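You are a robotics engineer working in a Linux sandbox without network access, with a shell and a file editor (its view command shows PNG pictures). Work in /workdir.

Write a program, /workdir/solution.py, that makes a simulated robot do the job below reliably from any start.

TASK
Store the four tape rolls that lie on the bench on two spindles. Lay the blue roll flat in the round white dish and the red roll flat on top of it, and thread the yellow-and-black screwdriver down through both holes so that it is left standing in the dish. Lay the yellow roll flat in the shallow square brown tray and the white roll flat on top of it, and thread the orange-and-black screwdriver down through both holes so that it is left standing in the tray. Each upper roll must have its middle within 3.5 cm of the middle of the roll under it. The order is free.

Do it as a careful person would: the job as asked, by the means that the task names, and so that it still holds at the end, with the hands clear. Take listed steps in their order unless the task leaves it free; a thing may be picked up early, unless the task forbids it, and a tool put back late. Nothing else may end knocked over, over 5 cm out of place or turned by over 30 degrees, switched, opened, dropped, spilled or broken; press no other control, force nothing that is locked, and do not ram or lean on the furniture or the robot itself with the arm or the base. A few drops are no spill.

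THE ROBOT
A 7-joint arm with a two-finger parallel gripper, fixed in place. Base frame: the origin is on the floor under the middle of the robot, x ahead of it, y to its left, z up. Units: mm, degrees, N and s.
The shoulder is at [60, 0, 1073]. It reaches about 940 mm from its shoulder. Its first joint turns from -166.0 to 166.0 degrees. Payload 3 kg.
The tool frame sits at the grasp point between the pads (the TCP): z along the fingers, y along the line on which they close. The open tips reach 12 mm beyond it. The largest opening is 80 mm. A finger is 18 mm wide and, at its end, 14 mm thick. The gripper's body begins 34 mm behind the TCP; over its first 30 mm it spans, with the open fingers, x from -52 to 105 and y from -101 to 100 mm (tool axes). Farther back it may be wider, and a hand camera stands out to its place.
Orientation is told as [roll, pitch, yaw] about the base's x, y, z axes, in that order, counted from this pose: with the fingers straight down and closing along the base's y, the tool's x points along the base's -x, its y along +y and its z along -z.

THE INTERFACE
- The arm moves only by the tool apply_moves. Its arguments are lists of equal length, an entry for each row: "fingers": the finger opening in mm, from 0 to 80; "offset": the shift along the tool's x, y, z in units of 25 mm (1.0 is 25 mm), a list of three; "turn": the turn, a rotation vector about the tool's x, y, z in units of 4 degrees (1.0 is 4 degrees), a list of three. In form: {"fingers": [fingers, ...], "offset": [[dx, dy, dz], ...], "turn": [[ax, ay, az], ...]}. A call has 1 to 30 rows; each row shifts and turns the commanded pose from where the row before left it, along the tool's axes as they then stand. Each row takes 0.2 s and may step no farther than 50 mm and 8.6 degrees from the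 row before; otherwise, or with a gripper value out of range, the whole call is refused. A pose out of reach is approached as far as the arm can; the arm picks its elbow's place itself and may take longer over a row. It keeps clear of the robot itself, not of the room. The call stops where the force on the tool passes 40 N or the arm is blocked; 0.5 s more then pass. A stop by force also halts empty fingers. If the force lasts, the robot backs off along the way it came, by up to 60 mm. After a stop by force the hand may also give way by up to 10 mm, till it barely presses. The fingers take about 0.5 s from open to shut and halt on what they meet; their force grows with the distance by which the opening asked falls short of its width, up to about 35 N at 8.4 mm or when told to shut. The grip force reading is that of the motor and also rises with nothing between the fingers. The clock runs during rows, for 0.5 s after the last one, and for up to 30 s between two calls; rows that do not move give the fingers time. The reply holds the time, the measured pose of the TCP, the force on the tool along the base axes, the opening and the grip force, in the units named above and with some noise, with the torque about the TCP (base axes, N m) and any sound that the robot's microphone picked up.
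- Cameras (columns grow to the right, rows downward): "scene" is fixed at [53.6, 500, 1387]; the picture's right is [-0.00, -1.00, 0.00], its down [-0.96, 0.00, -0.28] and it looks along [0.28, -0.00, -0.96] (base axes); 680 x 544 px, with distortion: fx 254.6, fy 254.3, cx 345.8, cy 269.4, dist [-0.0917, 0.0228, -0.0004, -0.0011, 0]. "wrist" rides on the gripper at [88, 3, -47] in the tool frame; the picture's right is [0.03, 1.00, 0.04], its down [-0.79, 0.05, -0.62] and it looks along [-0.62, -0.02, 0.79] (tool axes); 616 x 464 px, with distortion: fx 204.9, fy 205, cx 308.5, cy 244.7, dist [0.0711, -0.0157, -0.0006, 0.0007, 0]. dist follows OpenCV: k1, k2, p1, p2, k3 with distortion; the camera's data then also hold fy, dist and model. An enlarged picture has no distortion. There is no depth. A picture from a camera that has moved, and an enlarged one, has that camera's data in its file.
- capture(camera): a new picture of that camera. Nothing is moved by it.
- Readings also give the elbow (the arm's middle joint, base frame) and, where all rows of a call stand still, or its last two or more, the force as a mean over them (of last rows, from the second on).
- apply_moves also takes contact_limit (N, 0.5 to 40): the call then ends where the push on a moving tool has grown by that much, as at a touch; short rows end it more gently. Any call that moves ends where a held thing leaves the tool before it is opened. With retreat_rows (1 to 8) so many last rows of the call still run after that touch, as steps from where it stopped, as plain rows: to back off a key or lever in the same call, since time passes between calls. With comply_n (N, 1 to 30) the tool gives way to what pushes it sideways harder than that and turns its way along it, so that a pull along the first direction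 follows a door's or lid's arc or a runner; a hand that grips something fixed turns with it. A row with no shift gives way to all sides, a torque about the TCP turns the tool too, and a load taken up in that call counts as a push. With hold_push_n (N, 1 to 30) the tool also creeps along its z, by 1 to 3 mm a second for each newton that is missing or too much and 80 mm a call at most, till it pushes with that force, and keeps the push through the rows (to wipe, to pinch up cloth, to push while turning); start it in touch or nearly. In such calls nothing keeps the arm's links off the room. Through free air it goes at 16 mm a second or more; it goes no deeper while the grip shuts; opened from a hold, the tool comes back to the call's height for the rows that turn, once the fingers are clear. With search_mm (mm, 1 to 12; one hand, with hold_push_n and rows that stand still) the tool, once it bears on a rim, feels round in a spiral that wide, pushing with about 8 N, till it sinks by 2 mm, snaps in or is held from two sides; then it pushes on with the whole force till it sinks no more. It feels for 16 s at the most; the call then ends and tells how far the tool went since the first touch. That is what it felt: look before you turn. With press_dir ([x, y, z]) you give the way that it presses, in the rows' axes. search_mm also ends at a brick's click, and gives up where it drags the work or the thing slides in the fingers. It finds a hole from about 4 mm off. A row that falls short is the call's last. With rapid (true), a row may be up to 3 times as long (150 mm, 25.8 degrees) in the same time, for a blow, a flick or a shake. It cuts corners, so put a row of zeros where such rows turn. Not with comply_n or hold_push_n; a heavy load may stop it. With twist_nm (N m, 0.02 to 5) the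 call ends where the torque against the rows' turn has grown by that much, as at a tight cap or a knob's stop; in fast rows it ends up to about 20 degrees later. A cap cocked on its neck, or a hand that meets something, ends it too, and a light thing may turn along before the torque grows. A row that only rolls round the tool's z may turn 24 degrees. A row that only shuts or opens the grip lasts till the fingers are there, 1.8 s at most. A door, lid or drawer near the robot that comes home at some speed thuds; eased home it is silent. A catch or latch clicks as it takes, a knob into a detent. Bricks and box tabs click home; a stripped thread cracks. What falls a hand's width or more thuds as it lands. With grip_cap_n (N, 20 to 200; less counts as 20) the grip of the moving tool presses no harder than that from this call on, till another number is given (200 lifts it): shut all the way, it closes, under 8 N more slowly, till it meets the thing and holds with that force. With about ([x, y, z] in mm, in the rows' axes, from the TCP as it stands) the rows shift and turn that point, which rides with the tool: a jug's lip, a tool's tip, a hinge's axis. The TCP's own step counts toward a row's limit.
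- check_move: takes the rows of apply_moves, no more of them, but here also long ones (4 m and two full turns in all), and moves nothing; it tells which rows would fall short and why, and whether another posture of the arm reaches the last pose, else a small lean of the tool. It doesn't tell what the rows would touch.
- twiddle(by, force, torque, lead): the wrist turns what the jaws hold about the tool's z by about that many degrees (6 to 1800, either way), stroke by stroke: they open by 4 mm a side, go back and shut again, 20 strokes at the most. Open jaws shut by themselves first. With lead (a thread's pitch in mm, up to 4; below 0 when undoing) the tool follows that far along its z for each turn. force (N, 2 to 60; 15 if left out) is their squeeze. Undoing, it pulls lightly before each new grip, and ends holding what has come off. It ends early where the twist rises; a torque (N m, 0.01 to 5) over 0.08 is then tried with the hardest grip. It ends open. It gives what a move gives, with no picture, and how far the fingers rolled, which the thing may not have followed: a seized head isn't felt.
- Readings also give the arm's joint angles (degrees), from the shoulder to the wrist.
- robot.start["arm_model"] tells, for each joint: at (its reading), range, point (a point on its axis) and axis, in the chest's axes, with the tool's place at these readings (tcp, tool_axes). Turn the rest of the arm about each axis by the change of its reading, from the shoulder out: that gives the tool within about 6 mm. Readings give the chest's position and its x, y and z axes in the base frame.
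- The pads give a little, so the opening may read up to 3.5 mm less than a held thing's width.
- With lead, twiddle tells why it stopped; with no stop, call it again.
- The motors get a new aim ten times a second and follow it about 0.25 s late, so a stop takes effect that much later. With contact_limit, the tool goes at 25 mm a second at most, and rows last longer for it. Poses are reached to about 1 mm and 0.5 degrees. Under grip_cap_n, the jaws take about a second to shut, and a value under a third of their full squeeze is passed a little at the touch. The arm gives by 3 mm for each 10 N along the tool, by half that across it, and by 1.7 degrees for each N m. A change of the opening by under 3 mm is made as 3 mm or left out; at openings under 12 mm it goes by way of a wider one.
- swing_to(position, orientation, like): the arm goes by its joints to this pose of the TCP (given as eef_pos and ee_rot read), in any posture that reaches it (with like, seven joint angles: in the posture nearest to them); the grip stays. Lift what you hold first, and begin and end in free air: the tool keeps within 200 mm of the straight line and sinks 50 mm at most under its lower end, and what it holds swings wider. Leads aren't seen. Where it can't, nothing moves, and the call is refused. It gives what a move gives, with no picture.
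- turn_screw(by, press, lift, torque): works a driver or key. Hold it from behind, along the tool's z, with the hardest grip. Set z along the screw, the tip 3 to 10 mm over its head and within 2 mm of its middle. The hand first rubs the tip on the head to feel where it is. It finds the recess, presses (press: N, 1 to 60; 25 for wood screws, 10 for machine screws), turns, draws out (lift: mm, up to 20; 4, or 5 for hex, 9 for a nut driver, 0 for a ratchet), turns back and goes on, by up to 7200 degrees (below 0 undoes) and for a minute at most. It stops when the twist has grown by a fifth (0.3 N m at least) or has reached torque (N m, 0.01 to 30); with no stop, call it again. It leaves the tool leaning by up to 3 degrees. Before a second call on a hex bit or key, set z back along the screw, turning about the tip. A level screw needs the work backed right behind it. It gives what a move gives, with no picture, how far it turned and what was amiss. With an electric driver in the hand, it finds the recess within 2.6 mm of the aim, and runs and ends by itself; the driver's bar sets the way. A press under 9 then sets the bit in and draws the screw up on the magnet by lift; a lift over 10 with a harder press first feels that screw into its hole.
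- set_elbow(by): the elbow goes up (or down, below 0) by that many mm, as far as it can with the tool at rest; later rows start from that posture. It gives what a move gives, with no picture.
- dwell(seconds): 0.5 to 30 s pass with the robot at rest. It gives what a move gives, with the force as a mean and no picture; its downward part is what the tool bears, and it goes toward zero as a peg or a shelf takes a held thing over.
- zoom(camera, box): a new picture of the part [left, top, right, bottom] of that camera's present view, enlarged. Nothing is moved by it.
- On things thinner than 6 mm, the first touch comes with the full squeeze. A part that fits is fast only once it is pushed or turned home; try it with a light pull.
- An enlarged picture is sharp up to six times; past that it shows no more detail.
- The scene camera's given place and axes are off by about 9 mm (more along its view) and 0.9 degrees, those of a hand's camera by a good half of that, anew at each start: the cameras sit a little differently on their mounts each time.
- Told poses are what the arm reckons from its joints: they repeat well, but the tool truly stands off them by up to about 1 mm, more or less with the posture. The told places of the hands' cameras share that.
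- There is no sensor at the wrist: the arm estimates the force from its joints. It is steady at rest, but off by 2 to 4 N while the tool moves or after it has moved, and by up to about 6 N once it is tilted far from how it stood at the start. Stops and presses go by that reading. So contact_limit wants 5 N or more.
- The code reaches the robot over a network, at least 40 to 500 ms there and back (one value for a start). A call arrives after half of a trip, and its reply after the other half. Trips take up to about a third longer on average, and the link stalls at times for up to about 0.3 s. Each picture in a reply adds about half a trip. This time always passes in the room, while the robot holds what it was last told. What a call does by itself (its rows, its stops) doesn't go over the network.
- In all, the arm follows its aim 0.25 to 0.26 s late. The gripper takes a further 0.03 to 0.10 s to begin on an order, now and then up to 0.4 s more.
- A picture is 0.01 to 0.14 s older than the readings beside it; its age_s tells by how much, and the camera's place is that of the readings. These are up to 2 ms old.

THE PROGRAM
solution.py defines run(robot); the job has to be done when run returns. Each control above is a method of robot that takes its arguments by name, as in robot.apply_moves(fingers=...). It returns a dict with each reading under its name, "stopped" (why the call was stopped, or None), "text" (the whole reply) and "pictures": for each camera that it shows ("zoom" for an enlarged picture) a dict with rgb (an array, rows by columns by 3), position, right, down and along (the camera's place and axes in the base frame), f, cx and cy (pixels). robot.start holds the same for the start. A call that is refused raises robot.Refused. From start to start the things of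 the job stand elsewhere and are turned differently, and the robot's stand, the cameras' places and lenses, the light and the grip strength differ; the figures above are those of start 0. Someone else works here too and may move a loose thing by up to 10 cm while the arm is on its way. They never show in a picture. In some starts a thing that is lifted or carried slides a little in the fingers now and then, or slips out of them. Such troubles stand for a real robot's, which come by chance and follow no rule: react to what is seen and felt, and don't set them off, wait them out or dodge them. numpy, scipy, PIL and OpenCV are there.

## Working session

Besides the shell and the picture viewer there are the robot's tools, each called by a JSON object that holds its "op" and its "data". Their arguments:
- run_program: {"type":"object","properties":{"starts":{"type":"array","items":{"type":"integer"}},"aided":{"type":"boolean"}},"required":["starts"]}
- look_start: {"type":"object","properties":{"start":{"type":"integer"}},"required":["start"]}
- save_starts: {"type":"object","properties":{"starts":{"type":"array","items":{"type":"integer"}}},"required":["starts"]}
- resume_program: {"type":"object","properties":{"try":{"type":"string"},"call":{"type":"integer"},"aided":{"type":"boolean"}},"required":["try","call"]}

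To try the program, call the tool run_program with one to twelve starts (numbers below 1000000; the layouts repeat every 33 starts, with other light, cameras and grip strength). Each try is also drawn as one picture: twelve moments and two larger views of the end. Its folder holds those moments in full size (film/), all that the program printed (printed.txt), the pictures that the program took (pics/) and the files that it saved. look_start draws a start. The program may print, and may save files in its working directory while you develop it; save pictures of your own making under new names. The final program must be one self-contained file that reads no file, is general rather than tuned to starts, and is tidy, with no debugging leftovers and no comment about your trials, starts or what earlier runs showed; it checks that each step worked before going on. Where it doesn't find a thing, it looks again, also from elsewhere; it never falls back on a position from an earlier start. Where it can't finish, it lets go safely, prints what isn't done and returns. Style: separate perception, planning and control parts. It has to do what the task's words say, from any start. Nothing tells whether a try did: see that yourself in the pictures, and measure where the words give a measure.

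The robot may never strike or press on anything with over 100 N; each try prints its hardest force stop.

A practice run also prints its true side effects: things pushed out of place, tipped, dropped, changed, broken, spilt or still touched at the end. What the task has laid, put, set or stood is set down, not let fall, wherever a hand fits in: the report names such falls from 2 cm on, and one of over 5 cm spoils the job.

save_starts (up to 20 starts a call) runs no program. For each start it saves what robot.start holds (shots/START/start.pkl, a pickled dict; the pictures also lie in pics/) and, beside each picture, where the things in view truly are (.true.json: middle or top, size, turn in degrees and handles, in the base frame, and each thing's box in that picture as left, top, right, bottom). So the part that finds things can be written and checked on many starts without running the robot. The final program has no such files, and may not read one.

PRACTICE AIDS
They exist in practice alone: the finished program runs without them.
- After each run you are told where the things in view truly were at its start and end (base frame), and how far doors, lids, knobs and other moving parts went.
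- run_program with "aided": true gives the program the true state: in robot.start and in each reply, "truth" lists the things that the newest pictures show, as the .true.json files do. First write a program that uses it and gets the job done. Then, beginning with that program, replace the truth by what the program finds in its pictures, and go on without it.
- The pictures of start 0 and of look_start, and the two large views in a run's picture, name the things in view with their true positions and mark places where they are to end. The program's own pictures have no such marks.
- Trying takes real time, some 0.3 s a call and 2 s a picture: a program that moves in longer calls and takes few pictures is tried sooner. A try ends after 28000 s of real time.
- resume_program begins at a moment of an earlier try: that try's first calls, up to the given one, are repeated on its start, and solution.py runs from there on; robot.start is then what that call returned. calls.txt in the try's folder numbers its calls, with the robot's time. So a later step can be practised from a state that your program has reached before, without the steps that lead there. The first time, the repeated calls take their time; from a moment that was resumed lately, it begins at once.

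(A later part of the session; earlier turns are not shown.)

```bash
cd /workdir; cat src/f_job.py
```

```text
# ======================================================================================
# The job
# ======================================================================================

STATION_SPACING = 29.0      # in azimuth, between the places from which the bench is surveyed
CALIBRATION_VIEWS = ((-70, 0, 20), (10, 0, -25), (95, 0, -22), (170, 25, 0))    # yaw, pitch, roll
ORDER = ("blue roll", "yellow roll", "white roll", "red roll", *DRIVERS)   # the taller stack is finished last
MOST_ATTEMPTS = 10          # for each thing


class Observer:
    """Takes the hand camera to where it sees what the job needs to know."""

    def __init__(self, arm, scene, planner):
        self.arm, self.scene, self.planner = arm, scene, planner
        self.azimuth = planner.kinematics.azimuth
        azimuths = self.azimuth(arm.pose) + STATION_SPACING * np.arange(-9, 10)
        self.stations = list(azimuths[np.abs(azimuths) < 140])
        self.blind_spots = []       # poses from which a thing was not seen although it was there, with its name

    def travel(self, pose):
        self.arm.move(*self.planner.route(pose))

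    def view(self):
        """A new view; it also tells how the load lies in the fingers, and leaves out what that hides."""
        shot = self.arm.shot()
        if self.arm.load:
            name, held = self.arm.load
            between_fingers = self.scene.view(Shot(shot.picture, shot.screens[:1]))
            if name in ROLLS:
                self.arm.load = Load(name, refit_held_roll(name, held, self.arm.frame, between_fingers))
            elif driver_has_slid(name, held, self.arm.frame, between_fingers):
                raise Slid(f"the {name} has slid in the fingers")
            shot.screens.append(outline(name, self.arm.frame @ self.arm.load.frame))
        return self.scene.view(shot)

    def straighten_arm(self):
        if self.arm.twisted():
            with suppress(Setback):
                self.travel(self.planner.rest_pose())
                self.arm.untwist()

    # ---- at the beginning ----

    def survey(self):
        """Finds the bench, the things and the tall obstacles, and calibrates the camera."""
        self.arm.opening = 0.0
        series = self._visit_stations()
        if not self.scene.things:
            raise Setback("none of the things is to be seen")
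        self.straighten_arm()
        self.scene.calibrate([shots[0] for shots in series] + self._slanted_shots())
        self.scene.take_stock(series)

    def _visit_stations(self):
        """A series of shots from each station that is near a thing; from further ones while any is missing."""
        waiting, series, first = list(self.stations), [], self.azimuth(self.arm.pose)
        while waiting:
            found = np.array([self.azimuth(middle_of(*thing)) for thing in self.scene.things.items()] or [first])
            near = [station for station in waiting if np.abs(found - station).min() < 0.7 * STATION_SPACING]
            if not near and len(self.scene.things) == len(THINGS):
                break
            station = min(near or waiting,
                          key=lambda station: abs(station - (self.azimuth(self.arm.pose) if near else found.mean())))
            waiting.remove(station)
            with suppress(Setback):
                series.append([self._shot_from(pose) for pose in self.planner.station(station)])
                self.scene.add_station(series[-1])
        return series

    def _slanted_shots(self):
        middles = np.array([middle_of(*thing) for thing in self.scene.things.items() if thing[0] in ROUND_THINGS])
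        if not len(middles):
            return []
        target = min(middles, key=lambda middle: np.linalg.norm(middles - middle, axis=1).mean()
                     + level_distance(middle, self.planner.kinematics.shoulder))
        shots = []
        for yaw, pitch, roll in CALIBRATION_VIEWS:
            with suppress(Setback):
                yaws = self.azimuth(target) + yaw + np.array([0, -15, 15, -30, 30])
                shots.append(self._shot_from(self.planner.viewpoint(target, 220, yaws, [pitch], roll, limit=150)))
        return shots

    def _shot_from(self, pose):
        self.travel(pose)
        return self.arm.shot()

    # ---- during the work ----

    def look_at(self, target, yaws=None):
        if self.arm.load and self.arm.load.name in DRIVERS:
            self.travel(self.planner.viewpoint(target, 240, yaws, (50, 30, 10)))
        else:
            self.travel(self.planner.viewpoint(target, 170, yaws, (-15, -5, 5)))
        return self.view()

    def find(self, name):
        """Searches for a thing that isn't where it was: round that place, then all over the bench."""
        self.scene.forget(name)
        place = self.arm.pose[:3]
        if self.scene.last_seen[name]:
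            place = np.append(middle_of(name, self.scene.last_seen[name])[:2], self.scene.bench + 100)
            for turned in (-40, 40, 120):
                with suppress(Setback):
                    view = self.look_at(place, self.azimuth(place) + turned + np.array([0, -15, 15]))
                    if self.scene.update(name, view, radius=200.0):
                        return
        for station in sorted(self.stations, key=lambda station: abs(station - self.azimuth(place)))[:6]:
            with suppress(Setback):
                self.travel(self.planner.station(station)[0])
                view = self.view()
                if self.scene.update(name, view, ahead_of(view), SURVEY_RADIUS):
                    return
        raise Setback(f"the {name} is nowhere to be seen")

    def watch(self, name, view=None):
        """Looks at a thing until it is seen at rest; returns whether it is still where it was."""
        first = self.scene.things[name]
        for _ in range(8):
            before = self.scene.things[name]
            if not self.scene.update(name, view or self.view()):
                return self._is_only_hidden(name)
            if displacement(name, before, self.scene.things[name]) < 6:
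                break
            view = None
        return displacement(name, first, self.scene.things[name]) < 6

    def _is_only_hidden(self, name):
        """Whether this is a known blind spot for the thing; if not, the thing is searched for."""
        pose, expected = self.arm.pose, self.scene.things[name]
        if any(other == name and np.abs(pose - spot).max() < 12 for spot, other in self.blind_spots):
            return True
        self.find(name)
        if displacement(name, expected, self.scene.things[name]) < 6:
            self.blind_spots.append((pose, name))
        return False


class Job:
    """Brings one thing after the other to its place, and looks to see that it is there."""

    def __init__(self, robot):
        self.arm = Arm(robot)
        self.scene = Scene(robot.start["pictures"]["scene"]["position"], self.arm.pose[2] - 200)
        self.planner = Planner(Kinematics(robot.start), self.scene, self.arm)
        self.observer = Observer(self.arm, self.scene, self.planner)
        self.attempts = Counter()

    def run(self):
        self.observer.survey()
        while name := self._next() or self._next_after_inspection():
            self.attempts[name] += 1
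            note('STEP', name, self.attempts[name])  #DEV
            self._attempt(self._bring, name)

    def finish(self):
        """Leaves the hand empty and clear; returns the things that are not in their places."""
        for step in (self._put_aside, self._lower_and_let_go):
            if self.arm.load:
                self._attempt(step)
        self._attempt(self._stand_back)
        return [name for name in ORDER if not self.scene.in_place(name)]

    def _next(self):
        for name in ORDER:
            ready = BELOW[name] not in BELOW or self.scene.in_place(BELOW[name])
            if ready and not self.scene.in_place(name) and self.attempts[name] < MOST_ATTEMPTS:
                return name
        return None

    def _next_after_inspection(self):
        for spindle in reversed(SPINDLES):
            self._attempt(self._inspect, spindle)
        return self._next()

    def _attempt(self, step, *arguments):
        try:
            step(*arguments)
        except Slipped as slip:
            print(f"Setback: {slip}.")
            note('SLIP', slip)  #DEV
            self.scene.forget(slip.name, slip.frame)
        except Slid as slide:
            print(f"Setback: {slide}.")
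            note('SLIP', slide)  #DEV
        except Setback as setback:
            print(f"Setback: {setback}.")
            note('SETBACK', setback, self.arm.pose.round())  #DEV
            if step != self._back_off:
                self._attempt(self._back_off)

    def _back_off(self):
        if self.arm.pose[2] < self.scene.bench + 330:
            outward = heading(self.observer.azimuth(self.arm.pose))
            self.arm.feel(shifted(self.arm.pose, 50 * UP - 10 * outward), force=10)

    def _stand_back(self):
        self.observer.travel(self.planner.station(self.observer.azimuth(self.arm.pose))[0])

    def _inspect(self, spindle):
        """Looks at what can be seen of a spindle: its top roll and its screwdriver."""
        stack = [name for name in spindle[:3] if self.scene.in_place(name)]
        if stack and not self.arm.load:
            self.arm.opening = 0.0
            target, view = middle_of(stack[-1], self.scene.things[stack[-1]]) + 20 * UP, None
            if self.scene.in_place(spindle.driver):
                driver = self.scene.things[spindle.driver]
                target = driver.place([60, 0, 0])
                with suppress(OutOfReach):              # best not from where its butt points
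                    view = self.observer.look_at(target, bearing(-driver.axes[:, 0]) + np.arange(-80, 81, 20))
            view = view or self.observer.look_at(target)
            for name in (stack[-1], spindle.driver):
                if self.scene.in_place(name) and not self.observer.watch(name, view):
                    view = None

    def _bring(self, name):
        self.observer.blind_spots.clear()
        if self.arm.load:
            self._put_aside()
        for needed in (BELOW[name], name):
            if needed not in self.scene.things:
                self.observer.find(needed)
        if self.scene.in_place(name):
            return
        for other in dict.fromkeys(self.scene.lying_on(name) + self.scene.lying_on(BELOW[name])):
            if other != name:
                self._clear_away(other)
        if name in ROLLS:
            self._pick_up_roll(name)
            self._lay(name)
        else:
            self._pick_up_driver(name)
            self._thread(name)

    # ---- taking ----

    def _pick_up(self, name, plan):
        self.observer.straighten_arm()
        way_out = self._seize(name, plan)
        axis = (self.arm.frame @ self.arm.load.frame).axes[:, 0]
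        if name in DRIVERS and dip(axis) > 35:
            way_out = [shifted(self.arm.pose, -140 * axis)]
        if self.arm.feel(*way_out, force=12):
            raise Setback(f"the {name} has caught on something")

    def _pick_up_roll(self, name):
        """If there is no good grip on the roll where it lies, it is first drawn into the open."""
        for limit in (350, 450) if self.scene.on_bench(name) else ():
            with suppress(OutOfReach):
                self._pick_up(name, partial(self.planner.roll_grip, limit=limit))
                return
            with suppress(OutOfReach):
                self._tug(name)
        self._pick_up(name, self.planner.roll_grip)

    def _pick_up_driver(self, name):
        if not self.scene.on_bench(name) and self.scene.berths[DRIVERS]:
            self._clear_away(name)
        try:
            self._pick_up(name, self.planner.driver_grip)
        except OutOfReach:
            self._fetch(name)
            self._pick_up(name, self.planner.driver_grip)

    def _clear_away(self, name):
        self._pick_up(name, self.planner.roll_grip if name in ROLLS else self.planner.driver_fetch)
        self._put_aside()

    def _approach(self, name, plan, shut=False):
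        """Goes to just over a thing, following it if it moves; returns the plan's poses for where it lies then."""
        things = self.scene.things
        for _ in range(6):
            planned, poses = things[name], plan(name)
            self.arm.opening = 0.0 if shut else grip_sizes(name, planned.local(poses[-1, :3])[0])[1]
            self.observer.travel(poses[0])
            if self.observer.watch(name):
                self.arm.move(corrected(poses[1], name, planned, things[name]), stride=20)
                if self.observer.watch(name):
                    return [corrected(pose, name, planned, things[name]) for pose in poses]
        raise Setback(f"the {name} does not stay where it is")

    def _tug(self, name):
        _, above, hooked, pulled, raised = self._approach(name, self.planner.roll_tug, shut=True)
        self.arm.feel(above, hooked, stride=4, force=9)
        if np.linalg.norm(self.arm.pose[:3] - hooked[:3]) > 4:
            self.arm.move(above, stride=18)
            raise Setback(f"the fingers have missed the hole of the {name}")
        self.arm.feel(pulled, force=10)
        self.scene.things[name] = Frame((self.arm.pose[:3] - hooked[:3]) * [0.9, 0.9, 0]) @ self.scene.things[name]
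        self.arm.move(self.arm.pose + raised - pulled, stride=10)

    def _seize(self, name, plan):
        """Comes down on a thing and closes the fingers on it; returns the way back."""
        arm, things = self.arm, self.scene.things
        look, above, grip = self._approach(name, plan)
        thickness, opening = grip_sizes(name, things[name].local(grip[:3])[0])
        arm.feel(above, grip, stride=4)
        if np.linalg.norm(arm.pose[:3] - grip[:3]) < 6:
            arm.grip(0.0)
            if abs(arm.width - thickness) < thickness / 4 + 2.5:
                arm.load = Load(name, arm.frame.inverse() @ things[name])
                self.scene.take(name)
                return above, look
            note('width', arm.width)  #DEV
            arm.grip(opening)
        arm.move(above, look, stride=18)
        raise Setback(f"the fingers have missed the {name}")

    def _fetch(self, name):
        """Shifts a screwdriver to where it can be gripped for threading."""
        self._seize(name, self.planner.driver_fetch)
        self.arm.feel(*self.planner.driver_shift(), force=10)
        self._set_down(shifted(self.arm.pose, -8 * UP))

    # ---- leaving ----

    def _let_go(self):
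        (name, held), self.arm.load = self.arm.load, None
        self.scene.things[name] = self.arm.frame @ held
        self.arm.grip(self.arm.width + 11)

    def _lay(self, name):
        self.observer.view()
        for _ in range(6):
            self._check_below(name)
            look, over, planned = self.planner.laying()
            self.observer.travel(look)
            if self.observer.watch(BELOW[name]):
                break
        else:
            raise Setback(f"the {BELOW[name]} does not stay where it is")
        arm = self.arm
        pose = self.planner.flat_pose(Frame(self.scene.seat(name)), arm.pose[3])
        arm.move(pose + over - planned, stride=12)
        if arm.feel(shifted(pose, 8 * UP)):
            raise Setback(f"something is in the way of the {name}")
        self._set_down(shifted(pose, 3 * UP))       # pressing could squeeze a roll underneath out sideways

    def _check_below(self, name):
        if not self.scene.in_place(BELOW[name]):
            raise Setback(f"the {BELOW[name]} is no longer in its place")

    def _put_aside(self):
        over, lying_there = self.planner.putting_aside()
        self.observer.travel(over)
        touched = self.arm.feel(shifted(lying_there, 18 * UP))
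        self._set_down(self.arm.pose if touched else lying_there)

    def _set_down(self, pose):
        """Goes the last few millimetres, lets go, withdraws and sees how the thing lies."""
        arm, name = self.arm, self.arm.load.name
        arm.feel(pose, stride=1.5, force=5)
        note('down', (arm.pose - pose).round(1))  #DEV
        self._let_go()
        arm.move(*self.planner.withdrawal(name), stride=20)
        self.observer.watch(name)

    def _lower_and_let_go(self):
        self.arm.feel(shifted(self.arm.pose, (self.scene.bench - self.arm.pose[2]) * UP), force=6)
        self._let_go()
        self.arm.move(shifted(self.arm.pose, -60 * self.arm.frame.axes[:, 2]), stride=15)

    def _thread(self, name):
        self.observer.view()
        for _ in range(6):
            self._check_below(name)
            yaws = self.planner.threading()[0, 3] + np.arange(-75, 46, 15)
            if self.observer.watch(BELOW[name], self.observer.look_at(self.scene.bore(name)[1], yaws)):
                break
        else:
            raise Setback(f"the {BELOW[name]} does not stay where it is")
        self._check_below(name)
        arm = self.arm
        over, standing, leant, *away = self.planner.threading()
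        self.observer.travel(over)
        self.observer.view()
        if arm.feel(shifted(standing, 14 * UP)) or not arm.feel(shifted(standing, -10 * UP), stride=1.5, force=5):
            tip = (arm.frame @ arm.load.frame).place([DRIVER_LENGTH[name], 0, 0])
            if abs(tip[2] - self.scene.seat(BELOW[name])[2]) < 15:
                self.scene.off_centre.add(BELOW[name])
            arm.move(over, stride=15)
            raise Setback(f"the {name} has missed the floor under the holes")
        note('down', (arm.pose - standing).round(1))  #DEV
        arm.move(shifted(leant, (arm.pose[2] - standing[2] - 0.8) * UP), stride=4)     # the tip stays on the floor
        self._let_go()
        arm.grip(DRIVER_RELEASE)
        arm.move(*away, stride=15)
        self._inspect(SPINDLE_OF[name])


def run(robot):
    job = Job(robot)
    try:
        job.run()
    except Exception as error:      # whatever it is, the hand is still to be emptied and taken clear
        print(f"The job cannot go on: {error}.")
        note(traceback.format_exc())  #DEV
    missing = job.finish()
    print("Not in place: " + ", ".join(missing) + "." if missing else "Both spindles are complete.")
```

```bash
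cd /workdir && sed -n 120,160p src/a_head.py; cat src/e_ctrl.py; cat src/b4_scene.py
```

```text
def unit(vector):
    return vector / np.maximum(np.linalg.norm(vector, axis=-1, keepdims=True), 1e-9)


def hinge(value):
    return np.maximum(value, 0.0)


def level_distance(a, b):
    return float(np.hypot(a[0] - b[0], a[1] - b[1]))


def make_pose(position, yaw, pitch=0.0, roll=0.0):
    """A tool pose [x, y, z, yaw, roll, pitch].

    With all angles zero the fingers point down and the camera looks along +x. Pitch swings
    the fingers back about the line on which they close, roll swings them to the left.
    """
    return np.array([*position, yaw, roll, pitch], float)


def pose_axes(poses):
    poses = np.asarray(poses)
    turns = Rotation.from_euler("ZXY", poses[..., 3:].reshape(-1, 3), degrees=True)
    return turns.as_matrix().reshape(poses.shape[:-1] + (3, 3)) @ FINGERS_DOWN


def pose_frame(pose):
    return Frame(pose[:3], pose_axes(pose))


def frame_pose(frame, near_yaw):
    yaw, roll, pitch = Rotation.from_matrix(frame.axes @ FINGERS_DOWN).as_euler("ZXY", degrees=True)
    return make_pose(frame.origin, wrap(yaw, near_yaw), pitch, roll)


def shifted(pose, offset):
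    return np.concatenate([pose[:3] + offset, pose[3:]])


# ======================================================================================
# Control
# ======================================================================================

class Slipped(Exception):
    """The held thing has left the fingers; `frame` is where it was last."""

    def __init__(self, name, frame):
        super().__init__(f"the {name} has slipped out of the fingers")
        self.name, self.frame = name, frame


class Slid(Exception):
    """The held thing no longer lies in the fingers as it must."""


class Arm:
    """The robot's calls, in terms of tool poses."""

    def __init__(self, robot):
        self.robot = robot
        self.load = None
        self._read(robot.start, 0.0)
        self.opening = min(self.width, 80.0)

    def _read(self, reply, near_yaw):
        axes = Rotation.from_euler("xyz", reply["ee_rot"], degrees=True).as_matrix() @ FINGERS_DOWN
        self.frame = Frame(reply["eef_pos"], axes)
        self.pose = frame_pose(self.frame, near_yaw)
        self.joints = np.array(reply["joint angles"], float)
        self.width = float(reply["width"])

    def _call(self, control, near_yaw, **arguments):
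        """Returns why the robot stopped, if it did."""
        try:
            reply = control(**arguments)
        except self.robot.Refused as refusal:
            raise Setback(f"a move was refused: {refusal}") from refusal
        self._read(reply, near_yaw)
        return reply["stopped"]

    def _apply(self, poses, **options):
        """One call with a row for each pose."""
        frames = [self.frame, *map(pose_frame, poses)]
        steps = [here.inverse() @ there for here, there in zip(frames, frames[1:])]
        turns = Rotation.from_matrix([step.axes for step in steps]).as_rotvec(degrees=True)
        return self._call(self.robot.apply_moves, (self.pose[3] + poses[-1][3]) / 2,
                          fingers=[float(self.opening)] * len(steps),
                          offset=[(step.origin / 25).tolist() for step in steps],
                          turn=(turns / 4).tolist(), **options)

    def _follow(self, waypoints, stride, **options):
        """Along straight lines, `stride` mm a row; returns why the robot stopped, if it did."""
        poses, start, stopped = [], self.pose, None
        row_turn = min(8.0, stride / 4 + 1)
        for goal in waypoints:
            change = goal - start
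            rows = int(max(np.linalg.norm(change[:3]) / stride, np.abs(change[3:]).sum() / row_turn)) + 1
            poses += [start + change * (row + 1) / rows for row in range(rows)]
            start = goal
        while poses and not stopped:
            stopped, poses = self._apply(poses[:30], **options), poses[30:]
            if self.load and stopped:
                self.pause(0.5)
            self._check_load()
        return stopped

    def _check_load(self):
        if self.load and self.width < 1.5:
            (name, held), self.load = self.load, None
            raise Slipped(name, self.frame @ held)

    def move(self, *waypoints, stride=None):
        """Through free air."""
        stopped = self._follow(waypoints, stride or (25.0 if self.load else 40.0))
        if stopped:
            raise Setback(f"a move was cut short: {stopped}")
        if np.abs(self.pose - waypoints[-1]).max() > 6:
            raise Setback("the arm fell short of a pose")

    def feel(self, *waypoints, stride=5.0, force=7.0):
        """Slowly, stopping at a touch; returns whether there was one."""
        return bool(self._follow(waypoints, stride, contact_limit=force))

    def pause(self, seconds):
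        self._call(self.robot.dwell, self.pose[3], seconds=seconds)

    def twisted(self):
        """Whether the arm has drifted into a posture in which it would soon meet the ends of its joints."""
        return self.joints[1] < 0 or abs(self.joints[2]) > 35

    def untwist(self):
        """Raises the elbow and turns the upper arm straight, with the tool at rest."""
        self._call(self.robot.set_elbow, self.pose[3], by=300)
        if abs(self.joints[2]) > 110:       # from there, with the elbow at its highest, the swing would wind it further
            self._call(self.robot.set_elbow, self.pose[3], by=-6)
        note('untwist', self.joints, self.pose.round())  #DEV
        swivel, lean, twist, *others = self.joints.tolist()
        orientation = Rotation.from_matrix(self.frame.axes @ FINGERS_DOWN).as_euler("xyz", degrees=True).tolist()
        self._call(self.robot.swing_to, self.pose[3], position=self.frame.origin.tolist(), orientation=orientation,
                   like=[wrap(swivel + twist), float(lean * np.cos(np.radians(twist))), 0.0, *others])
        note('untwisted', self.joints, self.pose.round())  #DEV

    def grip(self, opening):
        self.opening = opening
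        self._apply([self.pose] * 3)

    def shot(self):
        """A picture of the hand camera, with the palm and the fingers as its screens."""
        picture = self.robot.capture(camera="wrist")["pictures"]["wrist"]
        screens = [[(x, y, z) for y in (-100, 100)
                    for x, z in ((-52, -36), (-18, -33), (18, -35), (30, -50), (-52, -50))]]
        for side in (-1, 1):
            screens.append([(x, side * (self.width / 2 + y), z) for x in (-11, 11)
                            for y, z in ((-2, 14), (15, 14), (29, -34), (-2, -34))])
        return Shot(picture, [self.frame.place(corners) for corners in screens])


# ---- calibration ----

def fit_mount(marks, bench):
    """The hand camera's true mount and the bench's height.

    Each mark is the name of a round thing, a view, and where that view puts the middle of its rim.
    """
    landmarks, rays = [], []
    for name, view, point in marks:
        near = [k for k, (other, place) in enumerate(landmarks) if other == name and level_distance(place, point) < 32]
        rays.append((near[0] if near else len(landmarks), SEAT_HEIGHT[name], view.told, unit(view.camera.local(point))))
        if not near:
            landmarks.append((name, point))

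    def misses(x):
        mount, places = Frame(x[:3], turn(x[3:6])), x[7:].reshape(-1, 2)
        return np.concatenate([x[:3] / 15, x[3:6] / 1.3, [(x[6] - bench) / 40]]
                              + [np.cross(ray, (told @ mount).local([*places[k], x[6] + height]))
                                 for k, height, told, ray in rays])

    x = np.concatenate([np.zeros(6), [bench], *(place[:2] for _, place in landmarks)])
    for loss in ("soft_l1", "cauchy"):
        x = least_squares(misses, x, loss=loss, f_scale=0.8).x
    note('calib', len(marks), x[:7].round(2), np.percentile(abs(misses(x)[7:]), [50, 90, 100]).round(2))  #DEV
    return Frame(x[:3], turn(x[3:6])), float(x[6])


# ---- what is known of the bench ----

# The least score at which a thing counts as seen; plain things have more look-alikes.
CREDIBLE = {**dict.fromkeys(THINGS, 0.25), **dict.fromkeys(DRIVERS, 0.3), "white roll": 0.45, DISH: 0.5, TRAY: 0.38}
SURVEY_RADIUS = 400.0       # of what a survey's view covers
CLUTTER_HEIGHT = 45.0       # allowed for anywhere on the bench; what is much taller is mapped


def outline(name, frame, margin=2.0):
    """The corners of a convex body round a roll or a screwdriver's handle."""
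    if name in ROLLS:
        rings = [circle(ROLL_RADIUS + margin, height, 24)[0] for height in (-margin, ROLL_HEIGHT + margin)]
    else:
        rings = [circle(radius + margin, share * HANDLE_LENGTH[name], 12)[0][:, ::-1]
                 for share, radius in HANDLE_PROFILE]
    return frame.place(np.vstack(rings))


def ahead_of(view):
    """The middle of what a survey's view covers, at the camera's height."""
    return view.camera.origin + 230 * heading(bearing(view.camera.axes[:, 2]))


def middle_of(name, frame):
    """The point of a thing to look at."""
    return frame.place([HANDLE_LENGTH[name] * 0.8, 0, 0] if name in DRIVERS else SEAT_HEIGHT[name] * UP)


def displacement(name, before, after):
    """How far the part of the thing that has gone farthest lies from where it was."""
    if name in DRIVERS:
        ends = np.outer([0, HANDLE_LENGTH[name]], heading(0.0))
        return float(np.linalg.norm(before.place(ends) - after.place(ends), axis=1).max())
    return float(np.linalg.norm(middle_of(name, before) - middle_of(name, after)))


def merit(sighting):
    return sighting.score * min(sighting.seen / 0.7, 1.0) ** 2


def refit_held_roll(name, held, tool, view):
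    """How a held roll lies in the tool's frame now; as before, unless the view shows otherwise."""
    guesses = (tool @ Frame(sunk * UP, turn([0, tipped, 0])) @ held
               for sunk, tipped in product((0, 6, 12, 19, -6), (0, -7, 7, -14, 14, -22, 22)))
    kept, *slid = (rate(name, fit(name, guess, view, BETWEEN_PADS, tool), view, held=True) for guess in guesses)
    best = max(slid, key=merit)
    if merit(best) < merit(kept) + 0.15:
        best = kept
    note_held(name, tool, held, best)  #DEV
    return tool.inverse() @ best.frame if best.score > 0.3 else held


def driver_has_slid(name, held, tool, view):
    """Only the butt of a held screwdriver is in view: it tells that it has slid, but not how."""
    sighting = rate(name, fit(name, tool @ held, view, SHIFT, tool), view, held=True)
    butt = tool.place(held.origin)
    sunk = np.cross(unit(butt - view.camera.origin), sighting.frame.origin - butt) @ tool.axes[:, 1]
    note(' butt', name, round(sighting.score, 2), round(sunk, 1))  #DEV
    return sighting.score < 0.12 or abs(sunk) > 3.3


def front_edge(surface):
    """The frame on the edge of the bench nearest to the robot, with x across the bench."""
    normals = heading(np.arange(0.0, 360.0, 2.0))
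    distances = np.percentile(surface @ normals.T, 1.0, axis=0)
    best = np.argmax(distances)
    return Frame(distances[best] * normals[best], turn(bearing(normals[best]) * UP))


class Scene:
    """Where the bench, the things of the job and the tall obstacles have been seen."""

    def __init__(self, fixed_camera, bench):
        self.mount = Frame(0 * UP)
        self.bench = bench
        self.front = None
        self.things = {}
        self.last_seen = {}                     # of things that have been picked up or lost from sight
        self.off_centre = set()                 # upper rolls whose bore the roll under them partly blocks
        self.suspected = set()                  # those that have looked so; looks count against each only once
        self.best_shots = {}                    # of the survey, each with its merit and bench height
        self.berths = {ROLLS: [], DRIVERS: []}  # where such things lay on the bench, so that there is room for one
        self.fixtures = np.array(fixed_camera) + 20.0 * np.array(list(product((-1, 1), repeat=3)))
        self.tall = cKDTree(self.fixtures)

    def view(self, shot):
        return View(shot, self.mount)

    def add_station(self, shots):
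        """Takes in the bench's height and the things that these shots show better than any before."""
        views = [self.view(shot) for shot in shots]
        points = stereo_points(views)
        middle = ahead_of(views[0])
        points = points[np.hypot(*(points - middle).T[:2]) < SURVEY_RADIUS]
        if len(points) < 300:
            return
        middle[2] = commonest_height(points)
        note('station', middle.round(), len(points))  #DEV
        for name in THINGS:
            for sighting in search(name, views[0], middle, SURVEY_RADIUS):
                if merit(sighting) > self.best_shots.get(name, [CREDIBLE[name]])[0]:
                    self.things[name], self.best_shots[name] = sighting.frame, (merit(sighting), shots[0], middle[2])
                    note_seen(name, sighting)  #DEV
        if self.best_shots:
            self.bench = np.median([height for _, _, height in self.best_shots.values()])
        self._map_obstacles(points)

    def calibrate(self, shots):
        marks = []
        for view, name in product(map(self.view, shots), set(ROUND_THINGS) & set(self.things)):
            for rough in sorted(search(name, view, self.things[name].origin, 60.0), key=merit)[-1:]:
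                sighting = rate(name, fit(name, rough.frame, view, SHIFT), view)
                middle = middle_of(name, sighting.frame)
                if sighting.seen > 0.9 and sighting.score > 0.45 and unit(view.camera.origin - middle)[2] > 0.55:
                    marks.append((name, view, middle))
        self.mount, self.bench = fit_mount(marks, self.bench)

    def take_stock(self, series):
        """Goes through the survey's shots again with the calibrated camera."""
        self.tall = cKDTree(self.fixtures)
        clouds = [stereo_points([self.view(shot) for shot in shots]) for shots in series]
        for points in clouds:
            self._map_obstacles(points)
        points = np.vstack(clouds)
        self.front = front_edge(thinned(points[np.abs(points[:, 2] - self.bench) < 5] * [1, 1, 0], 12.0, 10))
        note('front', self.front.origin.round(), round(bearing(self.front.origin)))  #DEV
        for name in self.best_shots:
            self.forget(name)
        for name, (_, shot, _) in self.best_shots.items():
            if self.update(name, self.view(shot), radius=60.0):
                self._note_berth(name)

    def _map_obstacles(self, points):
        tall = obstacle_points(points[points[:, 2] > self.bench + CLUTTER_HEIGHT + 25])
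        self.tall = cKDTree(np.vstack([self.tall.data, tall]))

    def forget(self, name, hint=None):
        self.off_centre.discard(name)
        frame = self.things.pop(name, None)
        self.last_seen[name] = hint or frame or self.last_seen.get(name)

    def take(self, name):
        """Notes that the thing is in the hand now."""
        self._note_berth(name)
        self.forget(name)

    def _note_berth(self, name):
        if name in BELOW and self.on_bench(name):
            frame, berths = self.things[name], self.berths[kind_of(name)]
            berths[:] = [berth for berth in berths if displacement(name, berth, frame) > 20] + [frame]

    def on_bench(self, name):
        frame = self.things[name]
        return frame.tilt() < 12 and frame.origin[2] < lying(name, self.bench * UP).origin[2] + 12

    def seat(self, name):
        """Where the middle of a roll's underside belongs."""
        return middle_of(BELOW[name], self.things[BELOW[name]])

    def bore(self, name):
        """For a screwdriver: the middle of the floor inside its rolls, and of their upper rim."""
        spindle = SPINDLE_OF[name]
        floor = np.append(self.things[spindle.lower].origin[:2], self.bench + FLOOR_HEIGHT[spindle.holder])
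        return floor, middle_of(spindle.upper, self.things[spindle.upper])

    def in_place(self, name):
        """Whether the thing, and all that belongs under it, is where the job wants it."""
        if name not in self.things or name not in BELOW:
            return name in self.things
        if name in self.off_centre or not self.in_place(BELOW[name]):
            return False
        frame = self.things[name]
        if name in ROLLS:
            offset = frame.origin - self.seat(name)
            return (np.hypot(*offset[:2]) < (12 if BELOW[name] == DISH else 28) and abs(offset[2]) < 8
                    and frame.tilt() < 7)
        floor, rim = self.bore(name)
        tip = frame.place([DRIVER_LENGTH[name], 0, 0])
        return (level_distance(tip, floor) < BORE_RADIUS and abs(tip[2] - floor[2]) < 15
                and np.hypot(*frame.local(rim)[1:]) < BORE_RADIUS + 5 and -frame.axes[2, 0] > np.cos(np.radians(28)))

    def lying_on(self, name):
        """The things that lie or stand on this one, from the top down."""
        if name in DRIVERS or name not in self.things:
            return []
        middle = middle_of(name, self.things[name])
        others = {other: middle_of(other, frame) for other, frame in self.things.items()}
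        return sorted((other for other, place in others.items()
                       if level_distance(place, middle) < 70 and place[2] > middle[2] + 25),
                      key=lambda other: -others[other][2])

    def _level(self, name, place):
        """The height nearest to `place` at which the thing could be lying flat."""
        levels = np.zeros(1)
        if name in ROLLS:
            in_tray = TRAY in self.things and level_distance(place, self.things[TRAY].origin) < 35
            levels = np.add.outer([SEAT_HEIGHT[TRAY] * in_tray, DISH_HEIGHT], [0, ROLL_HEIGHT]).ravel()
        return self.bench + levels[np.argmin(np.abs(self.bench + levels - place[2]))]

    def _settled(self, name, frame, view):
        """The thing fitted from that frame on: lying flat, unless the picture clearly shows otherwise."""
        free = rate(name, fit(name, frame, view, ANY_MOTION if name in BELOW else SLIDE_AND_SPIN), view)
        eye, middle = view.camera.origin, middle_of(name, free.frame)
        flat = lying(name, self._level(name, free.frame.origin) * UP, bearing(free.frame.axes[:, 0]))
        wanted = middle_of(name, flat)
        flat.origin += eye + (middle - eye) * (wanted[2] - eye[2]) / (middle[2] - eye[2]) - wanted
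        flat = rate(name, fit(name, flat, view, SLIDE_AND_SPIN), view)
        if name in DRIVERS and displacement(name, free.frame, flat.frame) < 9:
            return flat._replace(score=max(flat.score, free.score * (free.seen > 0.6)))
        return free if free.seen > 0.6 and free.score > 1.25 * flat.score + 0.05 else flat

    def _search(self, name, view, middle, radius):
        levels = range(0, 73, 24) if name in ROLLS else range(0, 121, 30) if name in DRIVERS else [0]
        rough = [sighting for level in levels
                 for sighting in search(name, view, np.append(middle[:2], self.bench + level), radius)]
        sightings = [self._settled(name, sighting.frame, view) for sighting in sorted(rough, key=merit)[-3:]]
        if name in DRIVERS and self.in_place(BELOW[name]) and level_distance(middle, self.bore(name)[1]) < radius:
            sightings.append(search_standing(name, view, *self.bore(name)))
        return max(sightings, key=merit, default=None)

    def update(self, name, view, middle=None, radius=130.0):
        """Looks for the thing where it was, then round `middle`; returns whether it has been seen."""
        before = self.things.get(name)
        view = view.without([outline(other, self.things[other]) for other in self.lying_on(name)])
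        if middle is None:
            middle = middle_of(name, before or self.last_seen[name])
        best = self._search(name, view, middle, radius)
        if best and merit(best) < CREDIBLE[name]:
            best = None
        if before:
            again = rate(name, fit(name, before, view, SLIDE_AND_SPIN), view)
            note(' again', name, round(again.score, 2), round(again.seen, 2), round(displacement(name, before, again.frame), 1), 'best', best and '%.2f %.2f' % (best.score, best.seen))  #DEV
            if (again.seen > 0.2 and again.score > CREDIBLE[name] and displacement(name, before, again.frame) < 5
                    and not (best and merit(best) > 0.8 * again.score)):
                best = again
        if best:
            self._put(name, best.frame, view)
            self._check_centring(name, view)
        note_seen(name, best)  #DEV
        return bool(best)

    def _check_centring(self, name, view):
        _, lower, upper, driver = SPINDLE_OF[name]
        if (name == upper and name not in self.suspected and self.in_place(name) and not self.in_place(driver)
                and area_in_bore(lower, view, self.things[name]) > 150):
            self.off_centre.add(name)
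            self.suspected.add(name)
            note('OFFCENTRE', name)  #DEV

    def _put(self, name, frame, view):
        """A roll that has been moved and still lies as high has taken along what bears it."""
        stacked = name in ROLLS and self.in_place(name)
        before, self.things[name] = self.things.get(name), frame
        if stacked and level_distance(frame.origin, before.origin) > 22 and abs(frame.origin - before.origin)[2] < 5:
            if BELOW[name] == TRAY:
                self.update(TRAY, view)
            else:
                shift = Frame((frame.origin - before.origin) * [1, 1, 0])
                self._put(BELOW[name], shift @ self.things[BELOW[name]], view)
```

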